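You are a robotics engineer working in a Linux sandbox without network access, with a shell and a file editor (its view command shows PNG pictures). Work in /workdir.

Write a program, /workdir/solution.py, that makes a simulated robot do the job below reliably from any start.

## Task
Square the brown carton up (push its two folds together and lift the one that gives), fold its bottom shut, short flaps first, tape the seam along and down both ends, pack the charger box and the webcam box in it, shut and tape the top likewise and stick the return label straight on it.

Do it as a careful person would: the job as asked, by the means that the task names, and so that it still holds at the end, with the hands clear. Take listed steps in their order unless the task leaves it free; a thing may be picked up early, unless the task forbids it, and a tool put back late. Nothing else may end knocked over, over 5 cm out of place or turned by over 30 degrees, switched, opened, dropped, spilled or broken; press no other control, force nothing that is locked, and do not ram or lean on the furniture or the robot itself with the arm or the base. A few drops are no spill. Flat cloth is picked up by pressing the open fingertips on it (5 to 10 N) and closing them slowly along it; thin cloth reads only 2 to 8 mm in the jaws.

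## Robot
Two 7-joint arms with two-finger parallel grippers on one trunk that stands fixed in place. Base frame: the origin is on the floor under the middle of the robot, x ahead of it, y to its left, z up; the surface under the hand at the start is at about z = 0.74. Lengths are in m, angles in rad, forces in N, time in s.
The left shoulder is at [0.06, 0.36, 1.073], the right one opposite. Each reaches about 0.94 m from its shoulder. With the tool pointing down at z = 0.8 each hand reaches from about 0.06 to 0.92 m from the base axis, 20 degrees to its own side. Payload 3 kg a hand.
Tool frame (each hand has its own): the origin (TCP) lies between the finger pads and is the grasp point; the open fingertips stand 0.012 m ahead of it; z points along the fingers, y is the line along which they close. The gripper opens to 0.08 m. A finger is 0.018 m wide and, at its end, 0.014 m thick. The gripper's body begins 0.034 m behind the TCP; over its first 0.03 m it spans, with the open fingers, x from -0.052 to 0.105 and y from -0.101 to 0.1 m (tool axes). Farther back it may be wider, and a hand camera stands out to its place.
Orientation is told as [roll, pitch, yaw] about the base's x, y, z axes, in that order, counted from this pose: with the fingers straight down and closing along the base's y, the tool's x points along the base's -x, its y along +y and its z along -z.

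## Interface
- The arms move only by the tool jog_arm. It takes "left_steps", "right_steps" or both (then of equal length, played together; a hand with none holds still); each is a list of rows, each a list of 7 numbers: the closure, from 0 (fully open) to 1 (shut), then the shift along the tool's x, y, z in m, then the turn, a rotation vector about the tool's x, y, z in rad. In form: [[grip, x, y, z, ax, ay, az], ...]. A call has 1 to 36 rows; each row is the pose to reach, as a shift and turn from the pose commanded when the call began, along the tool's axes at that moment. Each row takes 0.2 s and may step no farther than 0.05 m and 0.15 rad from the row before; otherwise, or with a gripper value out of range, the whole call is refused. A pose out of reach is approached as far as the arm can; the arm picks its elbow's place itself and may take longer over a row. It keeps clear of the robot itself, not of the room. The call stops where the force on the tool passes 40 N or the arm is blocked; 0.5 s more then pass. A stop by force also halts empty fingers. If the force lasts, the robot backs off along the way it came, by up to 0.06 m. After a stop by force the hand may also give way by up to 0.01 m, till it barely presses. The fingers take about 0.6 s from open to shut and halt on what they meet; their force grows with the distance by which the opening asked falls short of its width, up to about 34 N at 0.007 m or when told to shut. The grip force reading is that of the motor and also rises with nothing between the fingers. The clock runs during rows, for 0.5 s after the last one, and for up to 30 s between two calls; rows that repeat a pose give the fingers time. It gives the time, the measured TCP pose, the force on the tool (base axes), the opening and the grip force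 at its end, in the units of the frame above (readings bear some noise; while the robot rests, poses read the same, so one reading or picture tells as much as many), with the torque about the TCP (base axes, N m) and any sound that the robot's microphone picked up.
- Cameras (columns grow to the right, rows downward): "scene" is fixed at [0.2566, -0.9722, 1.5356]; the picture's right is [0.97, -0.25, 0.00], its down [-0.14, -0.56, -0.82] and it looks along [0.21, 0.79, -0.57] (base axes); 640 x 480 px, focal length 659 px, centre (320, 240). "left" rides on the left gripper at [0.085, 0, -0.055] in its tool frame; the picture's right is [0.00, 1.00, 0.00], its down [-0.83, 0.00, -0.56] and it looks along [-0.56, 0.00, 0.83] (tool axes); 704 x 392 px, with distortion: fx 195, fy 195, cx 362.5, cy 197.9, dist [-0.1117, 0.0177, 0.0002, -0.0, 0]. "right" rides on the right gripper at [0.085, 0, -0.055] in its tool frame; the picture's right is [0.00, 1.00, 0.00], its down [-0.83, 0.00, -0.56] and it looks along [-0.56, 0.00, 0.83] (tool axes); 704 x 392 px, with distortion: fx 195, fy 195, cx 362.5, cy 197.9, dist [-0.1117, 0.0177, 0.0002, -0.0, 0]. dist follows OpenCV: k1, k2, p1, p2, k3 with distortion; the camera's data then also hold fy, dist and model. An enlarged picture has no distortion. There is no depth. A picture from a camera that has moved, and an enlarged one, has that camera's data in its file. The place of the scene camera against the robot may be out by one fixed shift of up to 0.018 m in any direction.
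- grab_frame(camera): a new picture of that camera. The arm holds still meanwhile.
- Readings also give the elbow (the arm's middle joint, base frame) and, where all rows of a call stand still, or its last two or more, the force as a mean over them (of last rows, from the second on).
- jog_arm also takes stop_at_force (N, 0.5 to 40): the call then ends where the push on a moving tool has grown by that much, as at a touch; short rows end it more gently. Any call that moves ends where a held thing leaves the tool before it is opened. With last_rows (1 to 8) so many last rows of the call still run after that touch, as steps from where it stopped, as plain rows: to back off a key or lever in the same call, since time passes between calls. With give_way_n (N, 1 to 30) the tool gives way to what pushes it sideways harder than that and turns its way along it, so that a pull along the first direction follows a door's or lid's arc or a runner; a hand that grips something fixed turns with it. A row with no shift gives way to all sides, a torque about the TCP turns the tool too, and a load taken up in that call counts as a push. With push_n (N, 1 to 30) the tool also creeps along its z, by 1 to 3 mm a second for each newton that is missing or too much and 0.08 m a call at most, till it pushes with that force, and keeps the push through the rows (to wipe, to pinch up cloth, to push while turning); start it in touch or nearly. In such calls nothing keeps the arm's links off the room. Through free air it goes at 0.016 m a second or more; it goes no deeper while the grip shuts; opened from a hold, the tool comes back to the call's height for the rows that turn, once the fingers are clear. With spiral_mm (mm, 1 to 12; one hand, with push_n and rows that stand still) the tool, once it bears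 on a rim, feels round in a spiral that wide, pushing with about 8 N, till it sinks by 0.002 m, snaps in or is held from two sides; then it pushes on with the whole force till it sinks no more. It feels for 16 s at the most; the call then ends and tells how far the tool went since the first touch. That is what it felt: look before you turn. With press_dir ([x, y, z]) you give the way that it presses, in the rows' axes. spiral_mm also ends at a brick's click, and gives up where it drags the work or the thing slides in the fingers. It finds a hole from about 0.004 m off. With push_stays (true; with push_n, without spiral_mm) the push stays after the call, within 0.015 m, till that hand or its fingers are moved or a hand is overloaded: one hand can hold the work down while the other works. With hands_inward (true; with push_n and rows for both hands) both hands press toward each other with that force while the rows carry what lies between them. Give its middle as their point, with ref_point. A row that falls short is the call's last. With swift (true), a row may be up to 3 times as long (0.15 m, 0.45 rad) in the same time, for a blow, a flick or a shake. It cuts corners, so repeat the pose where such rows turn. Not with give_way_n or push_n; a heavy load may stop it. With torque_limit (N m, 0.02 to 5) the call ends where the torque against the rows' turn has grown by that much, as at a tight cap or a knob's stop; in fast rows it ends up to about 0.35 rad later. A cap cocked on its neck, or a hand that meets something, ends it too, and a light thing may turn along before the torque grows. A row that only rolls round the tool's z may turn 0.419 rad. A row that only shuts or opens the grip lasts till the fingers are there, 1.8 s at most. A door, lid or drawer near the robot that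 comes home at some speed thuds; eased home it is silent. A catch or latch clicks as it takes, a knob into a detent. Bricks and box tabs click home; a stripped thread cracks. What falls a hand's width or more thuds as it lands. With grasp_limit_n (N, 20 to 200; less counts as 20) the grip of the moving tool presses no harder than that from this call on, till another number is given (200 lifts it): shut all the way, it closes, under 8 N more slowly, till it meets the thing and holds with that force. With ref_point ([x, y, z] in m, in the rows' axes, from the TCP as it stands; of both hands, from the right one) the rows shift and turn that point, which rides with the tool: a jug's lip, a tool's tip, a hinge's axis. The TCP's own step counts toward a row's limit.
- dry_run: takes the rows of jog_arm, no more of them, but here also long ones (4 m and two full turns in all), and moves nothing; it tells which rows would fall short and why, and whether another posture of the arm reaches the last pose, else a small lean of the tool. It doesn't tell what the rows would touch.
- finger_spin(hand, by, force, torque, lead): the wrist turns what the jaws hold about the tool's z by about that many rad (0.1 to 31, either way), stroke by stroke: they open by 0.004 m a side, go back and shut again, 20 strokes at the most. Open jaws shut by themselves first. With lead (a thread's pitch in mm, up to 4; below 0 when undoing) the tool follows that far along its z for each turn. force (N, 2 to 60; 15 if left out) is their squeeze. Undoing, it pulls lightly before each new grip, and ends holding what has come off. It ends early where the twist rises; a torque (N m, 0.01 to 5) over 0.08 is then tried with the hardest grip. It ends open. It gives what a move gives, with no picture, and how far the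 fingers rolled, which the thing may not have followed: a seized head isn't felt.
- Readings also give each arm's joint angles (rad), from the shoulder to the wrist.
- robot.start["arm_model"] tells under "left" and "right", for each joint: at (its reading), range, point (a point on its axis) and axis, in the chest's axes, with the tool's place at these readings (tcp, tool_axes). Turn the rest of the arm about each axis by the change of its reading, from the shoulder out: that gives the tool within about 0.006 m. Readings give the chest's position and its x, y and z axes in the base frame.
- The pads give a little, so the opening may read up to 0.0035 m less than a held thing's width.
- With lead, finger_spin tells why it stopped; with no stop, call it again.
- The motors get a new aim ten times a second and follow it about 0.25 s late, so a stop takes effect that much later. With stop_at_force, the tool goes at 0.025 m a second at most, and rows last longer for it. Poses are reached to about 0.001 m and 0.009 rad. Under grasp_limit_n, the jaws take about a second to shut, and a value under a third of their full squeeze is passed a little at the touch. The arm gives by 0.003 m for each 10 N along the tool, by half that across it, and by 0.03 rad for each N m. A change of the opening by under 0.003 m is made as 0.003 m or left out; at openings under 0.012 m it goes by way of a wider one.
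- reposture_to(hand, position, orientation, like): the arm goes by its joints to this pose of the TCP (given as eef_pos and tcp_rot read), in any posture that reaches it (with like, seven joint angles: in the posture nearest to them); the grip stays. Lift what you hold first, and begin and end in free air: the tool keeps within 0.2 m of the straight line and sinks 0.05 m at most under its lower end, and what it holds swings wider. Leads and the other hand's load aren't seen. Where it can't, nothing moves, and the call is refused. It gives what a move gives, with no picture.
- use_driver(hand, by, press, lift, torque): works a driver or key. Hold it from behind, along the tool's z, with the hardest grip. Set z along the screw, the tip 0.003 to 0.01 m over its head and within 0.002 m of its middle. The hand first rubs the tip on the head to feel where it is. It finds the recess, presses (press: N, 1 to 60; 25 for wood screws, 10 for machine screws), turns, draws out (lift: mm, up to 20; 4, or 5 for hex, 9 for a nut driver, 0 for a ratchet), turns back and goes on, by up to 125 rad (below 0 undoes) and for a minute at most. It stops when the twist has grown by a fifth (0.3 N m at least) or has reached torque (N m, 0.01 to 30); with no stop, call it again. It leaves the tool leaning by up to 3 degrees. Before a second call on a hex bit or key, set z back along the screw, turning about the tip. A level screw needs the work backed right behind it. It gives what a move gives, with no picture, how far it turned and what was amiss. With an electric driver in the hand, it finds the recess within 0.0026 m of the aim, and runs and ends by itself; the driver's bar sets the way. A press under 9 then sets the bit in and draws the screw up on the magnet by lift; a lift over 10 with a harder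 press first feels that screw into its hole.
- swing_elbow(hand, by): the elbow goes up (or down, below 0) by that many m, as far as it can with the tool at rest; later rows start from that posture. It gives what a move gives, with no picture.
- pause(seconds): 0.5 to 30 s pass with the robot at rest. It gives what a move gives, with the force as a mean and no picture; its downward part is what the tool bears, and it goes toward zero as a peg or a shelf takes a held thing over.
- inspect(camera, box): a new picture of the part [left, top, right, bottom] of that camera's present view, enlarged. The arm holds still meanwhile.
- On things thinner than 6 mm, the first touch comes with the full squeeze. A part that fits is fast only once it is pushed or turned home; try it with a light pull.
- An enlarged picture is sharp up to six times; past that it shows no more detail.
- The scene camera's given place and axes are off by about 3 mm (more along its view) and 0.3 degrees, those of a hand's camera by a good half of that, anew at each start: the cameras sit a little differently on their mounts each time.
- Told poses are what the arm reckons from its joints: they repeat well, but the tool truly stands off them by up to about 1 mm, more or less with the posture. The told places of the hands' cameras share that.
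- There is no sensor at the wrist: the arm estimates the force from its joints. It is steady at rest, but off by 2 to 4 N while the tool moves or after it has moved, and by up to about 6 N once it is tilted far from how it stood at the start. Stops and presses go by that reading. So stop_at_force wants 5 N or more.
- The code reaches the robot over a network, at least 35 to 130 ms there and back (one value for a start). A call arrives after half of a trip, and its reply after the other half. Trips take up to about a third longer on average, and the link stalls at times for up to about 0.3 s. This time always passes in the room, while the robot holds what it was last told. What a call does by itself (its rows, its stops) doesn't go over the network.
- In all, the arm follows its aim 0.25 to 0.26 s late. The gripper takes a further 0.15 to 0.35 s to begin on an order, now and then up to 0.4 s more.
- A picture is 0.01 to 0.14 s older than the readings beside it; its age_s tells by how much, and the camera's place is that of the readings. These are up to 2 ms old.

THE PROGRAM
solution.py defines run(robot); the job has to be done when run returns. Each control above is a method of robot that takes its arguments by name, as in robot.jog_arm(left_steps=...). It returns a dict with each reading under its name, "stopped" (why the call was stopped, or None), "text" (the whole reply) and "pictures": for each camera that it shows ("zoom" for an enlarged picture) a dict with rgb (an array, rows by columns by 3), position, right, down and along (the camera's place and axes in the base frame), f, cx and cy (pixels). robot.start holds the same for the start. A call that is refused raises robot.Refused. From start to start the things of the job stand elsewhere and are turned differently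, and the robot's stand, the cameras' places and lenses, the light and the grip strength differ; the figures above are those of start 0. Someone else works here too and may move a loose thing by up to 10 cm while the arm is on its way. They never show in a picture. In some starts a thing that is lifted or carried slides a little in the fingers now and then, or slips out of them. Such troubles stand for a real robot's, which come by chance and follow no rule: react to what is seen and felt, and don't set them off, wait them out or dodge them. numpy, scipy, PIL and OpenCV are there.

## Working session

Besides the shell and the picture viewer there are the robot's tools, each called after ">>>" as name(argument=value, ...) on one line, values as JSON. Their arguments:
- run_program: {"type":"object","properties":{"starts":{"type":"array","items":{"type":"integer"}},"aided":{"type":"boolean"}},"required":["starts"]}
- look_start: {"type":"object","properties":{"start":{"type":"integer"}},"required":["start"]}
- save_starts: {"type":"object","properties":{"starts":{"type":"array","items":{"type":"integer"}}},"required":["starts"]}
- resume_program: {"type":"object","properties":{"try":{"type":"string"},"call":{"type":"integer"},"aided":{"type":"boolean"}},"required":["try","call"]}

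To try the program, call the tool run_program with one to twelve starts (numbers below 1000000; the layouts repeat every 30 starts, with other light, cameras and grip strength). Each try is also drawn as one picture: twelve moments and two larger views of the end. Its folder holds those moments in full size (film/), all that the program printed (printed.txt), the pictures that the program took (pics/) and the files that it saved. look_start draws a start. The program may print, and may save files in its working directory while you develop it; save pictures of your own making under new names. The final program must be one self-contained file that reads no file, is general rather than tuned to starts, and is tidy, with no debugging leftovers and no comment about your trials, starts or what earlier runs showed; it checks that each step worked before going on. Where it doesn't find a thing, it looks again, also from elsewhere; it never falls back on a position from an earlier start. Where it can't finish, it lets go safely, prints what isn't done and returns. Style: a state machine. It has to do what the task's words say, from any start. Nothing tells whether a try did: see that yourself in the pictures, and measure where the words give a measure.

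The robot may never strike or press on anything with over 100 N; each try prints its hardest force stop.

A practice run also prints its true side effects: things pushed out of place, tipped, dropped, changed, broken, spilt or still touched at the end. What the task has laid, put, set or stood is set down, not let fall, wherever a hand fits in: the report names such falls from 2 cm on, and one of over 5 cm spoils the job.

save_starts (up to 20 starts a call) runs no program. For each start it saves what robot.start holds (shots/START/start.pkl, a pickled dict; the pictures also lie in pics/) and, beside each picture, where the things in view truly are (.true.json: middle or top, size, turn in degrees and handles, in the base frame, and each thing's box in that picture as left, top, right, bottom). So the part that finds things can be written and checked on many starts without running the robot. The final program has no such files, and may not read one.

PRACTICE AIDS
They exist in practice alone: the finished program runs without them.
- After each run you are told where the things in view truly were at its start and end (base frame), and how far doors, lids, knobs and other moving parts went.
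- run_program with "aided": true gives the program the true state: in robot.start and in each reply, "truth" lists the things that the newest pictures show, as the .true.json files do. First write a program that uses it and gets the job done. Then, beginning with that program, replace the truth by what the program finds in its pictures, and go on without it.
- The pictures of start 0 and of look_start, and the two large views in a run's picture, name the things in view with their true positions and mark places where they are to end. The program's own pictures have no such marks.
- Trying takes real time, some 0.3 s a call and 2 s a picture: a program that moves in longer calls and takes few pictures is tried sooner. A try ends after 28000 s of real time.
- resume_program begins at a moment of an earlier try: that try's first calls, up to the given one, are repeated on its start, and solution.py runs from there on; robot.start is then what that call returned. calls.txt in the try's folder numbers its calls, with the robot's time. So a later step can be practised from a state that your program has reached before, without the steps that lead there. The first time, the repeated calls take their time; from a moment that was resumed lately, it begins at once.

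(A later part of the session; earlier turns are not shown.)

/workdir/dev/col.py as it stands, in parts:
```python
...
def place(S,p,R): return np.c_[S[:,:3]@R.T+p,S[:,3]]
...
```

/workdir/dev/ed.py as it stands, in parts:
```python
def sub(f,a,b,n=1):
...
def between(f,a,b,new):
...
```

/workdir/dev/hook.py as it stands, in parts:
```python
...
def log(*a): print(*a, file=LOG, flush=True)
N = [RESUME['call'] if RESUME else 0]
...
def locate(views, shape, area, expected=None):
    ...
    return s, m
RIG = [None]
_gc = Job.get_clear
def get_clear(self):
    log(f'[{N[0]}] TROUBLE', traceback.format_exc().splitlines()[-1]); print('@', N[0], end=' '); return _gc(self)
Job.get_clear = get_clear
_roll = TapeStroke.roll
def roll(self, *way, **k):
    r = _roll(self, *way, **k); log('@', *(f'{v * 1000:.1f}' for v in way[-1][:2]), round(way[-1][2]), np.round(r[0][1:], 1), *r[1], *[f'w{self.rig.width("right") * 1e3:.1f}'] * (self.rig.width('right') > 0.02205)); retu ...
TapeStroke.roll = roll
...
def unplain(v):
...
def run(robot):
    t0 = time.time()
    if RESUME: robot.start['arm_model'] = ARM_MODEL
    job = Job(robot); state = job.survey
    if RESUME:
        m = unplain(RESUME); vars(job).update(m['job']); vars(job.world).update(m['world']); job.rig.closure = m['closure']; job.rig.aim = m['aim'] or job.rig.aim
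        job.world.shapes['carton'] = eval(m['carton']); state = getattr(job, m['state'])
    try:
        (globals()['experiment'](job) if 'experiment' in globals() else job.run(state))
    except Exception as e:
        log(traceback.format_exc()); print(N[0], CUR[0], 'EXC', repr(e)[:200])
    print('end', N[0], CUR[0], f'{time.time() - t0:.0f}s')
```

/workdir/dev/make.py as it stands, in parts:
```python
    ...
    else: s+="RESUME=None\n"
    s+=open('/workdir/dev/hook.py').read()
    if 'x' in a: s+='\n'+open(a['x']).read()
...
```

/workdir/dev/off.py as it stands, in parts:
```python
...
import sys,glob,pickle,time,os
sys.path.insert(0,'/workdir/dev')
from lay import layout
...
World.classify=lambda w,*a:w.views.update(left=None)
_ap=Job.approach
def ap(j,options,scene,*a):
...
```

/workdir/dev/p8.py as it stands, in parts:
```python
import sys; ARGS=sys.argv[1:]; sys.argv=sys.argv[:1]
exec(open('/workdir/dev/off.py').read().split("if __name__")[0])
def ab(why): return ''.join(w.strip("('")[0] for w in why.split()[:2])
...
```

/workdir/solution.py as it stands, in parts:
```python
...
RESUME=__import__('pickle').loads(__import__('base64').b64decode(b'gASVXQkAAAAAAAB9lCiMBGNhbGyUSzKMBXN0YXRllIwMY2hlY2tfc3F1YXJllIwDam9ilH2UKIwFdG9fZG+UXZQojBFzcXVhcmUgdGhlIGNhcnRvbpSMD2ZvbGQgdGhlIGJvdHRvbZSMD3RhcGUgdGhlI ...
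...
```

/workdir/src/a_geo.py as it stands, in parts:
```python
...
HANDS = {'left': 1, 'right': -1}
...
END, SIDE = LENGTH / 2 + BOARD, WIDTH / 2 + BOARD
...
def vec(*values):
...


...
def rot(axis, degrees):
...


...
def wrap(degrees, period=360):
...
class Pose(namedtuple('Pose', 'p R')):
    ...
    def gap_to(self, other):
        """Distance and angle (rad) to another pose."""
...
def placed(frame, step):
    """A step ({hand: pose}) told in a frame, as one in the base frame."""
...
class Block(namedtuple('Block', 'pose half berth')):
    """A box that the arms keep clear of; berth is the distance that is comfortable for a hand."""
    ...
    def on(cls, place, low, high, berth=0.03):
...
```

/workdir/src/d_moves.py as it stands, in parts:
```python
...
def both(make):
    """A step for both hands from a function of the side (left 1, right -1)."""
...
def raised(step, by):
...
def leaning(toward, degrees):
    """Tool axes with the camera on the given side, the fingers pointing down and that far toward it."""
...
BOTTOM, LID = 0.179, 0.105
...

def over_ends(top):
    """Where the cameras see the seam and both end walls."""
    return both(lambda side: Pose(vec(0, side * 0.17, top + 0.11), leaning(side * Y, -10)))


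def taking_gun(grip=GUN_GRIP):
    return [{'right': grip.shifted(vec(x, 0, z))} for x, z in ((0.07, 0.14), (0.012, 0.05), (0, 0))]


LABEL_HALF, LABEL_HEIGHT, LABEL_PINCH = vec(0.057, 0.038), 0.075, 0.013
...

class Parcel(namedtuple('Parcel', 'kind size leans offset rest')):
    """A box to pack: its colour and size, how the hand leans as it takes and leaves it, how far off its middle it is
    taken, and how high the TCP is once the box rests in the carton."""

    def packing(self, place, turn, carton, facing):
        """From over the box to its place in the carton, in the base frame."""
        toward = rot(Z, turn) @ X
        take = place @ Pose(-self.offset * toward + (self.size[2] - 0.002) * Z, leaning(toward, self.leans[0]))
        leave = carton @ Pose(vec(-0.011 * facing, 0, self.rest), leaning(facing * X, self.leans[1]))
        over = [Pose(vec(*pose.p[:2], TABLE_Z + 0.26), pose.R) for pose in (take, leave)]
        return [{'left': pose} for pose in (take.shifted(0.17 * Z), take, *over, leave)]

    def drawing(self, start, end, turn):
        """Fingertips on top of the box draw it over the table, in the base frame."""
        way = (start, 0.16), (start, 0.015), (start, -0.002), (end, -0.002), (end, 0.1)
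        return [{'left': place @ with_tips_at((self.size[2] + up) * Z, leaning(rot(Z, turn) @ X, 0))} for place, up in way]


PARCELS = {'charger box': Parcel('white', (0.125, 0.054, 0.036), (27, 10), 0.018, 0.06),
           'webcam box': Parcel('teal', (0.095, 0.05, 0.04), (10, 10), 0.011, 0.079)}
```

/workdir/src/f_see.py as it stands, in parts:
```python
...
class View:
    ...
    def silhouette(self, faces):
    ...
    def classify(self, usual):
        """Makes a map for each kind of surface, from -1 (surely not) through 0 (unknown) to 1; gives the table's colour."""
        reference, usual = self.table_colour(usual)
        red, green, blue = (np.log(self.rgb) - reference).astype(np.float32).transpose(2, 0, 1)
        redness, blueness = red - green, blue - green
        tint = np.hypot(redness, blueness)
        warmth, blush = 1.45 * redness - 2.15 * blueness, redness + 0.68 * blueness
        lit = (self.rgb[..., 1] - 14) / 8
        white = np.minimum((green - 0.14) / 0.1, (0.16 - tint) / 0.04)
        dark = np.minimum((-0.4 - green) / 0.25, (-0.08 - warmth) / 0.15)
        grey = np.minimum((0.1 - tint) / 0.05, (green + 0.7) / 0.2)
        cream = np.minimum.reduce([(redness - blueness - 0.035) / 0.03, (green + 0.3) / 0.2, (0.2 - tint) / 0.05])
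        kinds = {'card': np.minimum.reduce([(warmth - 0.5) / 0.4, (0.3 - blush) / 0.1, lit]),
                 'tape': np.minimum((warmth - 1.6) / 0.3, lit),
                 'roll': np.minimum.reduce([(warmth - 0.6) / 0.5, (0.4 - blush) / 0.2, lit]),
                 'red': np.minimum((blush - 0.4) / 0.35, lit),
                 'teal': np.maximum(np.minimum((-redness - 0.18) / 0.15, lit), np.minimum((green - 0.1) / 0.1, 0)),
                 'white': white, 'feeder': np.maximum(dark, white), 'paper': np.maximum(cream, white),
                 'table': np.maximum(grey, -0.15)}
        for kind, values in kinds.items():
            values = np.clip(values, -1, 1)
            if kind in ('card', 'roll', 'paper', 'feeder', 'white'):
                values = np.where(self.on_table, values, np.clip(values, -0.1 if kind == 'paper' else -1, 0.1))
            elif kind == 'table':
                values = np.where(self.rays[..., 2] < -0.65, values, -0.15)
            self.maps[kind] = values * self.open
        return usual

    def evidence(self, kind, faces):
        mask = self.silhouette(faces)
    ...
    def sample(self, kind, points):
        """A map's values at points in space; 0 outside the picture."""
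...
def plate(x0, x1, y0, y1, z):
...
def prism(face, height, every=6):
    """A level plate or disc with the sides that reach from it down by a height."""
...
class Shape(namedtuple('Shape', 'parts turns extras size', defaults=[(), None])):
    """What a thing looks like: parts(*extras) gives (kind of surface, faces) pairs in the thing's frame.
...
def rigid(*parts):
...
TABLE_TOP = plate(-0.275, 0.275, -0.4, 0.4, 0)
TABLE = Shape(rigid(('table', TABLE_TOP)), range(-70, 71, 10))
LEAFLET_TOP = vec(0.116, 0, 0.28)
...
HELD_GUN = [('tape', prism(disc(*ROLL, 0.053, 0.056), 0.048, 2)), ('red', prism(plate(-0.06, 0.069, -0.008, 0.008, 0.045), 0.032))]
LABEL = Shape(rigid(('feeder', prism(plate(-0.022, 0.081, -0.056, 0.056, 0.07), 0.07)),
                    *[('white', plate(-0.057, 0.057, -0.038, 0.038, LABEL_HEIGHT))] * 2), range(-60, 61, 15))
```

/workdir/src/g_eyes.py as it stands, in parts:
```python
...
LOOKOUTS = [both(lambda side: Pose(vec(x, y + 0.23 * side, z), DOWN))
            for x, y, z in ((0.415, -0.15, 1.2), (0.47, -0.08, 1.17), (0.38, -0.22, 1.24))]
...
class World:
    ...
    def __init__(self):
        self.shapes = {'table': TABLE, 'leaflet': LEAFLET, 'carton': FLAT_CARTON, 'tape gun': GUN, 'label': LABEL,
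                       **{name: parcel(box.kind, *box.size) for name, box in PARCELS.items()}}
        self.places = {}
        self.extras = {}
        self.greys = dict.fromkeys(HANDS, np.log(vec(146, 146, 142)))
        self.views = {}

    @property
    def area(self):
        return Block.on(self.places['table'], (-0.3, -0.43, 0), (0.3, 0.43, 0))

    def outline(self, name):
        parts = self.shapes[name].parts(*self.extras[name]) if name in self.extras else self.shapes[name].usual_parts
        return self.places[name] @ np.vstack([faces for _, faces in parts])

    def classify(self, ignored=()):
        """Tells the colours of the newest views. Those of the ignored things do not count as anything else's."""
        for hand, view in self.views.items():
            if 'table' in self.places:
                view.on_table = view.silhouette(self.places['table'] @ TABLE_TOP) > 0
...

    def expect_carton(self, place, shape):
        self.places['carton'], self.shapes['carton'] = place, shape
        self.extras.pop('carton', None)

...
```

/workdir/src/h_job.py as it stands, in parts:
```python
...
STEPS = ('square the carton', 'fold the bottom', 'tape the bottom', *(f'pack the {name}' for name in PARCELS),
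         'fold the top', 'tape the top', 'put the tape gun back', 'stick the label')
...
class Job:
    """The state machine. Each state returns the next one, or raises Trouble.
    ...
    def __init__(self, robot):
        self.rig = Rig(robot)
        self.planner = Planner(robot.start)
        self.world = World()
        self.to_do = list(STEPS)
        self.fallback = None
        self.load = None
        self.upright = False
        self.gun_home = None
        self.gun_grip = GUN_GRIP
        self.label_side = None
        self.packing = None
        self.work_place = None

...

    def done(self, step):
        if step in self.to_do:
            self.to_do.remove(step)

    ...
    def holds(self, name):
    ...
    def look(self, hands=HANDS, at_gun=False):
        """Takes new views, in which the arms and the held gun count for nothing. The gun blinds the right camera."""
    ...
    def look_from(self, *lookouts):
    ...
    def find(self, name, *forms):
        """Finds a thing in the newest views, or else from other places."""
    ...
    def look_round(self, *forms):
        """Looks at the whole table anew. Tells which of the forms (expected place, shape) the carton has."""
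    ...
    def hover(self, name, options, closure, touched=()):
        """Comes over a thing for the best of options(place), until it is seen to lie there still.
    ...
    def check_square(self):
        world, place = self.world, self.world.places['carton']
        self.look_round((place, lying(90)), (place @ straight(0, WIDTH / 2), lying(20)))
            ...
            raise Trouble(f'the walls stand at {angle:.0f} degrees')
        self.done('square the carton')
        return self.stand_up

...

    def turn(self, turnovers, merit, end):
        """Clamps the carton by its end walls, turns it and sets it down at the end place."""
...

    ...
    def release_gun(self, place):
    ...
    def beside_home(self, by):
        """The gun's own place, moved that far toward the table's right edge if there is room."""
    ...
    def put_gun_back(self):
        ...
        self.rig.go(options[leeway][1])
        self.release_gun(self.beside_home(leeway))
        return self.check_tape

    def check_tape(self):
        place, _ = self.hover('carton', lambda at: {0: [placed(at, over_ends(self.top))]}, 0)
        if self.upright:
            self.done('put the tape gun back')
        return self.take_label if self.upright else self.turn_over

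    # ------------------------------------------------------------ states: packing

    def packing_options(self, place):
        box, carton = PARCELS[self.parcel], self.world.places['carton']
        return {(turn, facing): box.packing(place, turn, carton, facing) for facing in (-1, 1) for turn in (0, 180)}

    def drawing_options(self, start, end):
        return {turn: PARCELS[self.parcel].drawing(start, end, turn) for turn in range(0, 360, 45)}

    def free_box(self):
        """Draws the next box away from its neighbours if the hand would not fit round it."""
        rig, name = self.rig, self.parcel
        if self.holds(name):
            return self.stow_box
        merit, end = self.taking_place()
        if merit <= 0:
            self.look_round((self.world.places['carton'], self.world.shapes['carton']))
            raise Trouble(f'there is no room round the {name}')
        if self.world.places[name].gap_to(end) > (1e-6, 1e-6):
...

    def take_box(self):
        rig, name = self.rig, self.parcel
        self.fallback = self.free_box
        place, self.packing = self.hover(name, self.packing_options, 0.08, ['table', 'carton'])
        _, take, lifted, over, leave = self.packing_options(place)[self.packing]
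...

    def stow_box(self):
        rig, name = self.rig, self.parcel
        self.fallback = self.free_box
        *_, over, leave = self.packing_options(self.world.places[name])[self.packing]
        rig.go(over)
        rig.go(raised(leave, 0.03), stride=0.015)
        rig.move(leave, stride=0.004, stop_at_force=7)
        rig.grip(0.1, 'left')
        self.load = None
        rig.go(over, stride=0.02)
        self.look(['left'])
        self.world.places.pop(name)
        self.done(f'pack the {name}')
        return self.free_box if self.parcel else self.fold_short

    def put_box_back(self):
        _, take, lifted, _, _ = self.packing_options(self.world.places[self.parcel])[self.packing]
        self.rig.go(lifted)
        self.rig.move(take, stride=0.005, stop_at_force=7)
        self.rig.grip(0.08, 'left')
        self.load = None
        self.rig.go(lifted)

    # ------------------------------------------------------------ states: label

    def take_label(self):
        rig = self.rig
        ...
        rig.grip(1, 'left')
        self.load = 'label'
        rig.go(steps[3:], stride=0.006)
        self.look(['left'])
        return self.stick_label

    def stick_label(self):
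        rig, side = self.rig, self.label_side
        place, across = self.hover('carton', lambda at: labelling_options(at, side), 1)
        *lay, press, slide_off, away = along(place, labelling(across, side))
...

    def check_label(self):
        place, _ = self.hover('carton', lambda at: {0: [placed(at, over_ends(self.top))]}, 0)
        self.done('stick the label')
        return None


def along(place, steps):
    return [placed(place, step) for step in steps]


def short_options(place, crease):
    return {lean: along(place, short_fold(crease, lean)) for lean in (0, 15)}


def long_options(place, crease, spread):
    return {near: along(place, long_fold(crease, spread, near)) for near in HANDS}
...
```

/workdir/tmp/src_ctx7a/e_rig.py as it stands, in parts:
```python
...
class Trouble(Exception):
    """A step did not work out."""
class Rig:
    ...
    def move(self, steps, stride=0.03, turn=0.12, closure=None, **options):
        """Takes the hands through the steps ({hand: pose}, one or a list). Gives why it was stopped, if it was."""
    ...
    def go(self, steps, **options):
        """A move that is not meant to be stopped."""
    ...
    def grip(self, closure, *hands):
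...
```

```bash
cd /workdir; python - <<'E'
import sys; sys.path.insert(0,'dev')
from ed import *
J='src/h_job.py'; M='src/d_moves.py'; G='src/g_eyes.py'; S='src/f_see.py'
sub(S,"'table': np.maximum(grey, -0.15)}","'grey': np.maximum(grey, -0.15)}")
sub(S,"elif kind == 'table':","elif kind == 'grey':")
sub(S,"rigid(('table', TABLE_TOP))","rigid(('grey', TABLE_TOP))")
sub(S,"        return usual\n\n    def evidence","        self.maps['warmth'] = warmth\n        return usual\n\n    def evidence")
between(S,"LABEL = Shape(",None,'''LABEL_FACE = plate(-0.057, 0.057, -0.038, 0.038, LABEL_HEIGHT)
FEEDER = Shape(rigid(('feeder', prism(plate(-0.022, 0.081, -0.056, 0.056, 0.07), 0.07))), range(-60, 61, 15))
LABEL = Shape(rigid(*FEEDER.usual_parts, *[('white', LABEL_FACE)] * 2), FEEDER.turns)
STUCK_LABEL = Shape(rigid(('white', plate(-0.038, 0.038, -0.057, 0.057, LID))), range(0, 180, 15))
''')
sub(M,"class Parcel(namedtuple('Parcel', 'kind size leans offset rest')):\n    \"\"\"A box to pack: its colour and size, how the hand leans as it takes and leaves it, how far off its middle it is\n    taken, and how high the TCP is once the box rests in the carton.\"\"\"",
 "class Parcel(namedtuple('Parcel', 'kind shaded size leans offset rest')):\n    \"\"\"A box to pack: its colour on the table and in the carton's shade, its size, how the hand leans as it takes and\n    leaves it, how far off its middle it is taken, and how high the TCP is once the box rests in the carton.\"\"\"")
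sub(M,"Parcel('white', (","Parcel('white', 'grey', (")
sub(M,"Parcel('teal', (","Parcel('teal', 'teal', (")
between(M,"def over_ends(top):","def taking_gun",'''def over_ends(top, turn):
    """Where the cameras see the seam and both end walls."""
    return both(lambda side: Pose(vec(0, side * 0.17, top + 0.11), rot(Z, turn * (side < 0)) @ leaning(side * Y, -10)))


''')
sub(G,'''    def expect_carton(self''','''    def share(self, kind, faces):
        """The largest share of the faces that a view shows in those colours."""
        self.classify()
        return max((view.maps[kind][view.silhouette(faces) > 0] > 0).sum() / max(view.silhouette(faces).sum(), 100)
                   for view in self.views.values())

    def taped(self, top):
        """Whether each camera sees tape, warmer in colour than the card beside it, on its half of the seam and its end."""
        way = [(y, top) for y in np.arange(0, 0.105, 0.02)] + [(END, top - down) for down in (0.01, 0.02, 0.03)]
        contrasts = []
        for hand, view in self.views.items():
            points = vec(*([(x, HANDS[hand] * y, z) for x in (-0.006, 0.006, -0.05, 0.05)] for y, z in way))
            warmth = view.sample('warmth', self.places['carton'] @ points)
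            contrasts.append(warmth[:, :2].min(1) - warmth[:, 2:].mean(1))
        return np.min(contrasts) > 0.35

    def label_on_lid(self):
        """How many degrees the label is turned against the carton; None if it is not on the lid."""
        carton = self.places['carton']
        self.classify()
        sight = locate(self.views.values(), STUCK_LABEL, Block.on(carton, (-SIDE, -END, 0), (SIDE, END, 0)))
        if sight.match > 0.4 and sight.place.gap_to(carton)[0] < SIDE:
            return wrap(sight.place.yaw - carton.yaw, 180)
        return None

    def expect_carton(self''')
# bookkeeping
sub(J,"        self.to_do = list(STEPS)\n","        self.done = set()\n")
between(J,"    def done(self, step):","    @property\n    def side",'''    @property
    def to_do(self):
        return [step for step in STEPS if step not in self.done]

''')
s=open('/workdir/'+J).read(); s=s.replace("self.done(","self.done.add("); open('/workdir/'+J,'w').write(s)
between(J,"        self.release_gun(self.beside_home(leeway))","    # ------------------------------------------------------------ states: packing",'''        self.release_gun(self.beside_home(leeway))
        self.look(['right'])
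        far, angle = self.find('tape gun').gap_to(self.gun_home)
        if far > 0.047 or angle > 0.35:
            raise Trouble('the tape gun does not lie in its place')
        if f'tape the {self.side}' not in self.done:
            return self.take_gun
        if self.upright:
            self.done.add('put the tape gun back')
        return self.check_tape

    def check_tape(self):
        self.hover('carton', lambda at: {turn: [placed(at, over_ends(self.top, turn))] for turn in (0, 20, -20)}, 0)
        if not self.world.taped(self.top):
            self.done -= {f'tape the {self.side}', 'put the tape gun back'}
            self.fallback = self.take_gun
            raise Trouble('the tape does not cover the seam and both ends')
        return self.take_label if self.upright else self.turn_over

''')
sub(J,'''        if self.holds(name):
            return self.stow_box
        merit, end''','''        merit, end''')
sub(J,'''        self.fallback = self.free_box
        place, self.packing''','''        self.fallback = self.check_box
        place, self.packing''')
between(J,"    def stow_box(self):","    def put_box_back",'''    def stow_box(self):
        rig, name = self.rig, self.parcel
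        self.fallback = self.check_box
        *_, over, leave = self.packing_options(self.world.places[name])[self.packing]
        rig.go(over)
        rig.go(raised(leave, 0.03), stride=0.015)
        rig.move(leave, stride=0.004, stop_at_force=7)
        rig.grip(0.1, 'left')
        self.load = None
        rig.go(over, stride=0.02)
        return self.check_box

    def check_box(self):
        """Sees where the box has ended up: in the hand still, in the carton, or on the table."""
        world, name = self.world, self.parcel
        if self.holds(name):
            return self.stow_box
        self.look_round((world.places['carton'], world.shapes['carton']))
        if world.share(PARCELS[name].shaded, world.places['carton'] @ plate(-0.06, 0.06, -0.095, 0.095, 0.1)) < 0.05:
            self.fallback = self.free_box
            raise Trouble(f'the {name} is not in the carton')
        del world.places[name]
        self.done.add(f'pack the {name}')
        return self.free_box if self.parcel else self.fold_short

''')
sub(J,'''            self.look_round((self.world.places['carton'], self.world.shapes['carton']))
            raise Trouble(f'there is no room round''','''            self.fallback = self.check_box
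            raise Trouble(f'there is no room round''')
sub(J,'''        self.load = 'label'
        rig.go(steps[3:], stride=0.006)
        self.look(['left'])
        return''','''        self.load = 'label'
        rig.move(steps[3:], stride=0.006)
        self.look(['left'])
        if self.world.share('white', place @ LABEL_FACE) > 0.3:
            self.load = None
            raise Trouble('the label is still on the feeder')
        self.world.shapes['label'] = FEEDER
        return''')
between(J,"    def check_label(self):","def along(",'''    def check_label(self):
        self.look_from(*LOOKOUTS)
        self.find('carton')
        turn = self.world.label_on_lid()
        if turn is None:
            self.fallback = self.stick_label
            raise Trouble('the label is not on the lid')
        if abs(turn) > 8:
            self.fallback = None
            raise Trouble(f'the label is stuck on {turn:.0f} degrees askew')
        self.done.add('stick the label')
        return None


''')
# hook: old resume files, extra logs
sub('dev/hook.py',"m = unplain(RESUME); vars(job).update(m['job']);","m = unplain(RESUME)\n        if 'to_do' in m['job']: m['job']['done'] = set(STEPS) - set(m['job'].pop('to_do'))\n        vars(job).update(m['job']);")
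sub('dev/hook.py',"RIG = [None]\n",'''RIG = [None]
def _logged(n):
    f = getattr(World, n)
    def g(self, *a):
        r = f(self, *a); log(f'  [{N[0]}] CHECK {n}', a[0] if a and isinstance(a[0], str) else '', r); return r
    setattr(World, n, g)
for _n in ('share', 'taped', 'label_on_lid'): _logged(_n)
''')
sub('dev/off.py',"_ap=Job.approach","World.share=lambda w,k,f:0.2\nWorld.taped=lambda *a:True\nWorld.label_on_lid=lambda *a:0\n_ap=Job.approach")
E
grep -n "self.done\b\|to_do" src/h_job.py; ls runs/051_start47/st_2[5-9]* runs/051_start35/st_3[0-4]* runs/051_start32/st_*
```

```text
25:        self.done = set()
38:            self.fallback, name = state, (state.__name__, len(self.to_do))
47:        print('Not done: ' + ', '.join(self.to_do) if self.to_do else 'Done.')
50:    def to_do(self):
51:        return [step for step in STEPS if step not in self.done]
68:        return next((name for name in PARCELS if f'pack the {name}' in self.to_do), None)
380:        self.done.add('square the carton')
513:        self.done.add(f'fold the {self.side}')
548:        return self.check_grip if f'tape the {self.side}' in self.to_do else self.put_gun_back
582:        self.done.add(f'tape the {self.side}')
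597:        if f'tape the {self.side}' not in self.done:
600:            self.done.add('put the tape gun back')
606:            self.done -= {f'tape the {self.side}', 'put the tape gun back'}
673:        self.done.add(f'pack the {name}')
729:        self.done.add('stick the label')
runs/051_start32/st_000_survey.pkl
runs/051_start32/st_008_make_room.pkl
runs/051_start32/st_023_square.pkl
runs/051_start32/st_051_check_square.pkl
runs/051_start32/st_064_stand_up.pkl
runs/051_start32/st_085_check_standing.pkl
runs/051_start32/st_093_carry.pkl
runs/051_start32/st_109_fold_short.pkl
runs/051_start32/st_126_fold_long.pkl
runs/051_start32/st_145_take_gun.pkl
runs/051_start32/st_165_tape.pkl
runs/051_start32/st_229_put_gun_back.pkl
runs/051_start32/st_243_check_tape.pkl
runs/051_start32/st_254_turn_over.pkl
runs/051_start32/st_280_check_upright.pkl
runs/051_start32/st_292_carry.pkl
runs/051_start32/st_292_spread.pkl
runs/051_start32/st_310_take_box.pkl
runs/051_start32/st_326_stow_box.pkl
runs/051_start32/st_333_take_box.pkl
runs/051_start32/st_349_take_box.pkl
runs/051_start32/st_362_stow_box.pkl
runs/051_start32/st_369_fold_short.pkl
runs/051_start32/st_385_fold_long.pkl
runs/051_start32/st_407_take_gun.pkl
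runs/051_start32/st_425_tape.pkl
runs/051_start32/st_493_put_gun_back.pkl
runs/051_start32/st_506_check_tape.pkl
runs/051_start32/st_517_take_label.pkl
runs/051_start32/st_535_stick_label.pkl
runs/051_start32/st_563_check_label.pkl
runs/051_start35/st_309_put_gun_back.pkl
runs/051_start35/st_324_check_tape.pkl
runs/051_start35/st_335_turn_over.pkl
runs/051_start47/st_252_put_gun_back.pkl
runs/051_start47/st_265_check_tape.pkl
runs/051_start47/st_274_turn_over.pkl
```

```bash
cd /workdir; python dev/make.py truth until=turn_over from=runs/051_start47/st_265_check_tape.pkl
```

```text
runs/051_start47/st_265_check_tape.pkl
```

>>> resume_program(try="runs/051_start47", call=265, aided=true)

```text
start 47: the program ran to its end; ended at 662 s after 143 calls; force stops 0; side effects: none; picture: runs/066_start47/film.png
truly, at the start (base frame, m): brown carton middle [0.385, -0.066, 0.742], turned -89.0 degrees; charger box middle [0.392, 0.166, 0.758], turned -79.0 degrees; brown carton inside top [0.341, -0.067, 0.818], turned -89.0 degrees; webcam box middle [0.482, 0.139, 0.76], turned 79.0 degrees; return label middle [0.624, 0.162, 0.815], turned -78.0 degrees; carton leaflet middle [0.71, -0.134, 0.882], turned -91.0 degrees; label feeder middle [0.649, 0.168, 0.777], turned -78.0 degrees; brown carton back top flap middle [0.477, -0.214, 0.751], turned to 0.0 degrees (shut 90.0, open 0.0); brown carton front top flap middle [0.474, -0.064, 0.742], turned to 0.0 degrees (shut 90.0, open 0.0); brown carton left top flap middle [0.47, -0.029, 0.748], turned to 0.0 degrees (shut 90.0, open 0.0); brown carton back wall middle [0.388, -0.216, 0.751], turned to 178.0 degrees (shut 90.0, open 0.0); red tape gun middle [0.43, -0.41, 0.769], turned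 4.0 degrees; brown carton left wall middle [0.385, -0.031, 0.748], turned to 2.0 degrees (shut 90.0, open 0.0); brown carton back bottom flap middle [0.3, -0.217, 0.751], turned to 0.0 degrees (shut 90.0, open 0.0)
truly, at the end (base frame, m): brown carton middle [0.33, -0.139, 0.866], turned -114.0 degrees; charger box middle [0.393, 0.174, 0.758], turned -79.0 degrees; brown carton inside top [0.399, -0.171, 0.911], turned -114.0 degrees; webcam box middle [0.482, 0.139, 0.76], turned 79.0 degrees; return label middle [0.624, 0.162, 0.815], turned -78.0 degrees; brown carton right bottom flap middle [0.369, -0.242, 0.909], turned to 97.0 degrees (shut 90.0, open 0.0); brown carton right wall middle [0.352, -0.276, 0.866], turned to 87.5 degrees (shut 90.0, open 0.0); brown carton back bottom flap middle [0.432, -0.193, 0.917], turned to 90.3 degrees (shut 90.0, open 0.0); brown carton front bottom flap middle [0.364, -0.155, 0.917], turned to 90.3 degrees (shut 90.0, open 0.0); brown carton back wall middle [0.467, -0.208, 0.866], turned to 92.5 degrees (shut 90.0, open 0.0); red tape gun middle [0.429, -0.444, 0.769], turned 6.0 degrees; brown carton right top flap middle [0.352, -0.276, 0.782], turned to 0.0 degrees (shut 90.0, open 0.0); brown carton left bottom flap middle [0.427, -0.106, 0.913], turned to 90.0 degrees (shut 90.0, open 0.0)
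truly, parts that move: brown carton back top flap turns from 90 (shut) to 0 (open) degrees: 0 at the start, 0 to 1.8 on the way, 1.2 at the end; brown carton front top flap turns from 90 (shut) to 0 (open) degrees: 0 at the start, -0.4 to 1.2 on the way, 0.1 at the end; brown carton left top flap turns from 90 (shut) to 0 (open) degrees: 0 at the start, 0 to 0 on the way, 0 at the end; brown carton back wall turns from 90 (shut) to 0 (open) degrees: 178 at the start, 92.4 to 178 on the way, 92.5 at the end; brown carton left wall turns from 90 (shut) to 0 (open) degrees: 2 at the start, 2 to 87.6 on the way, 87.5 at the end; brown carton back bottom flap turns from 90 (shut) to 0 (open) degrees: 0 at the start, 0 to 90.3 on the way, 90.3 at the end; brown carton front bottom flap turns from 90 (shut) to 0 (open) degrees: 53 at the start, 53 to 90.3 on the way, 90.3 at the end; brown carton left bottom flap turns from 90 (shut) to 0 (open) degrees: 88.7 at the start, 88.7 to 90.1 on the way, 90 at the end
check_tape: the tape does not cover the seam and both ends
@ 274 Not done: pack the charger box, pack the webcam box, fold the top, tape the top, put the tape gun back, stick the label
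end 408 turn_over 183s
```

```bash
cd /workdir; cat dev/tg.sh; d=$(ls -d runs/* | tail -1); grep "==\|CHECK\|TROUBLE\|held gun" $d/log.txt | cut -c1-130; bash dev/tg.sh $d | cut -c1-1500
```

```text
#!/bin/bash
d=${1:-$(ls -d /workdir/runs/* | tail -1)}; grep '^@' $d/log.txt | sed 's/  */ /g; s/@ //; s/\[ /[/g; s/ \]/]/' | awk '{printf "%s; ", $0} END{print ""}'
[265] == check_tape t=449.5
  [274] CHECK taped  False
[274] TROUBLE <run_path>.Trouble: the tape does not cover the seam and both ends
[275] == take_gun t=462.5
[288] == check_grip t=481.3
  [298] held gun m=0.78 roller [1. 0. 0.] c [93. 18. 30.] h [ 1.  0. 30.] true c [90. 17. 29.] h [-3.  0. 30.]
[301] == tape t=497.0
[378] == put_gun_back t=620.0
[393] == check_tape t=640.7
  [402] CHECK taped  True
[402] == turn_over t=651.8
138.0 -42.0 3 [-0.3 -3.4]; 129.0 -42.0 3 [0.4 0.2]; 128.0 -42.0 3 [0.5 0.4]; 127.0 -42.0 3 [0.7 0.4]; 126.0 -42.0 3 [0.9 0.5]; 125.0 -42.0 3 [1.5 -0.3]; 124.0 -42.0 3 [1.8 0.1]; 123.0 -42.0 3 [1.9 -0.4]; 122.0 -42.0 3 [2.9 0.4]; 121.0 -42.0 3 [3.4 -0.4]; 120.0 -42.0 3 [4.3 -1.]; 119.0 -42.0 3 [4.7 -0.8] rip; 118.5 -26.0 3 [3.2 -2.2]; 117.5 -26.0 3 [3.7 -1.5]; 116.5 -26.0 3 [4.8 -0.4] w22.1; 115.5 -26.0 3 [4.3 -0.5] w22.2; 115.0 -11.0 3 [3.9 -1.6] rip w22.2; 115.0 21.0 3 [0.6 -0.8]; 100.0 21.0 -10 [-0. -0.5]; 100.0 18.0 -10 [-0.5 -0.7]; 100.0 17.0 -10 [-0.3 -0.4]; 100.0 16.0 -10 [0. -0.5]; 100.0 15.0 -10 [-0.1 -0.6]; 100.0 14.0 -10 [-0.4 -0.5]; 100.0 13.0 -10 [-0.3 -0.1]; 100.0 12.0 -10 [-0.4 0.]; 100.0 11.0 -10 [-0.3 0.2]; 100.0 10.0 -10 [0.3 3.] rip; 82.0 10.0 -10 [1.7 4.5] rip; 63.5 10.0 -10 [2.2 6.5] rip; 45.0 10.1 -4 [0.5 5.] rip; 26.5 10.2 2 [-0.1 4.8] rip; 8.0 10.4 8 [2.5 4.7] rip; -10.5 10.2 14 [1.7 4.3] rip; -29.0 9.9 20 [1. 3.7] rip; -47.5 9.5 26 [1.1 6.4] rip; -66.0 8.9 32 [1.7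 6.2] rip; -84.5 8.3 38 [2.2 6.] rip; -108.0 7.2 48 [0.6 5.2] rip; -134.0 -11.0 50 [0.3 0.2]; -134.0 -11.0 77 [1.4 0.]; -130.0 -11.0 77 [-1.5 0.1]; -129.0 -11.0 77 [-2.4 1.4]; -128.0 -11.0 77 [-2.6 1.3]; -127.0 -11.0 77 [-3.2 0.4]; -126.0 -11.0 77 [-3.1 0.4]; -125.0 -11.0 77 [-2.6 -0.1]; -124.0 -11.0 77 [-2.5 0.]; -123.0 -11.0 77 [-4.9 -0.8]; -122.0 -11.0 77 [-5.8 -0.1]; -121.0 -11.0 77 [-7.1 0.4] rip; -120.5 -26.0 77 [-7.6 1.5] rip; -120.0 -42.0 77 [-7.4 1.7] rip; -122.0 -42.0 50 [-2.6 -2.] w
```

```bash
cd /workdir; python dev/make.py truth
```

```text
(no output)
```

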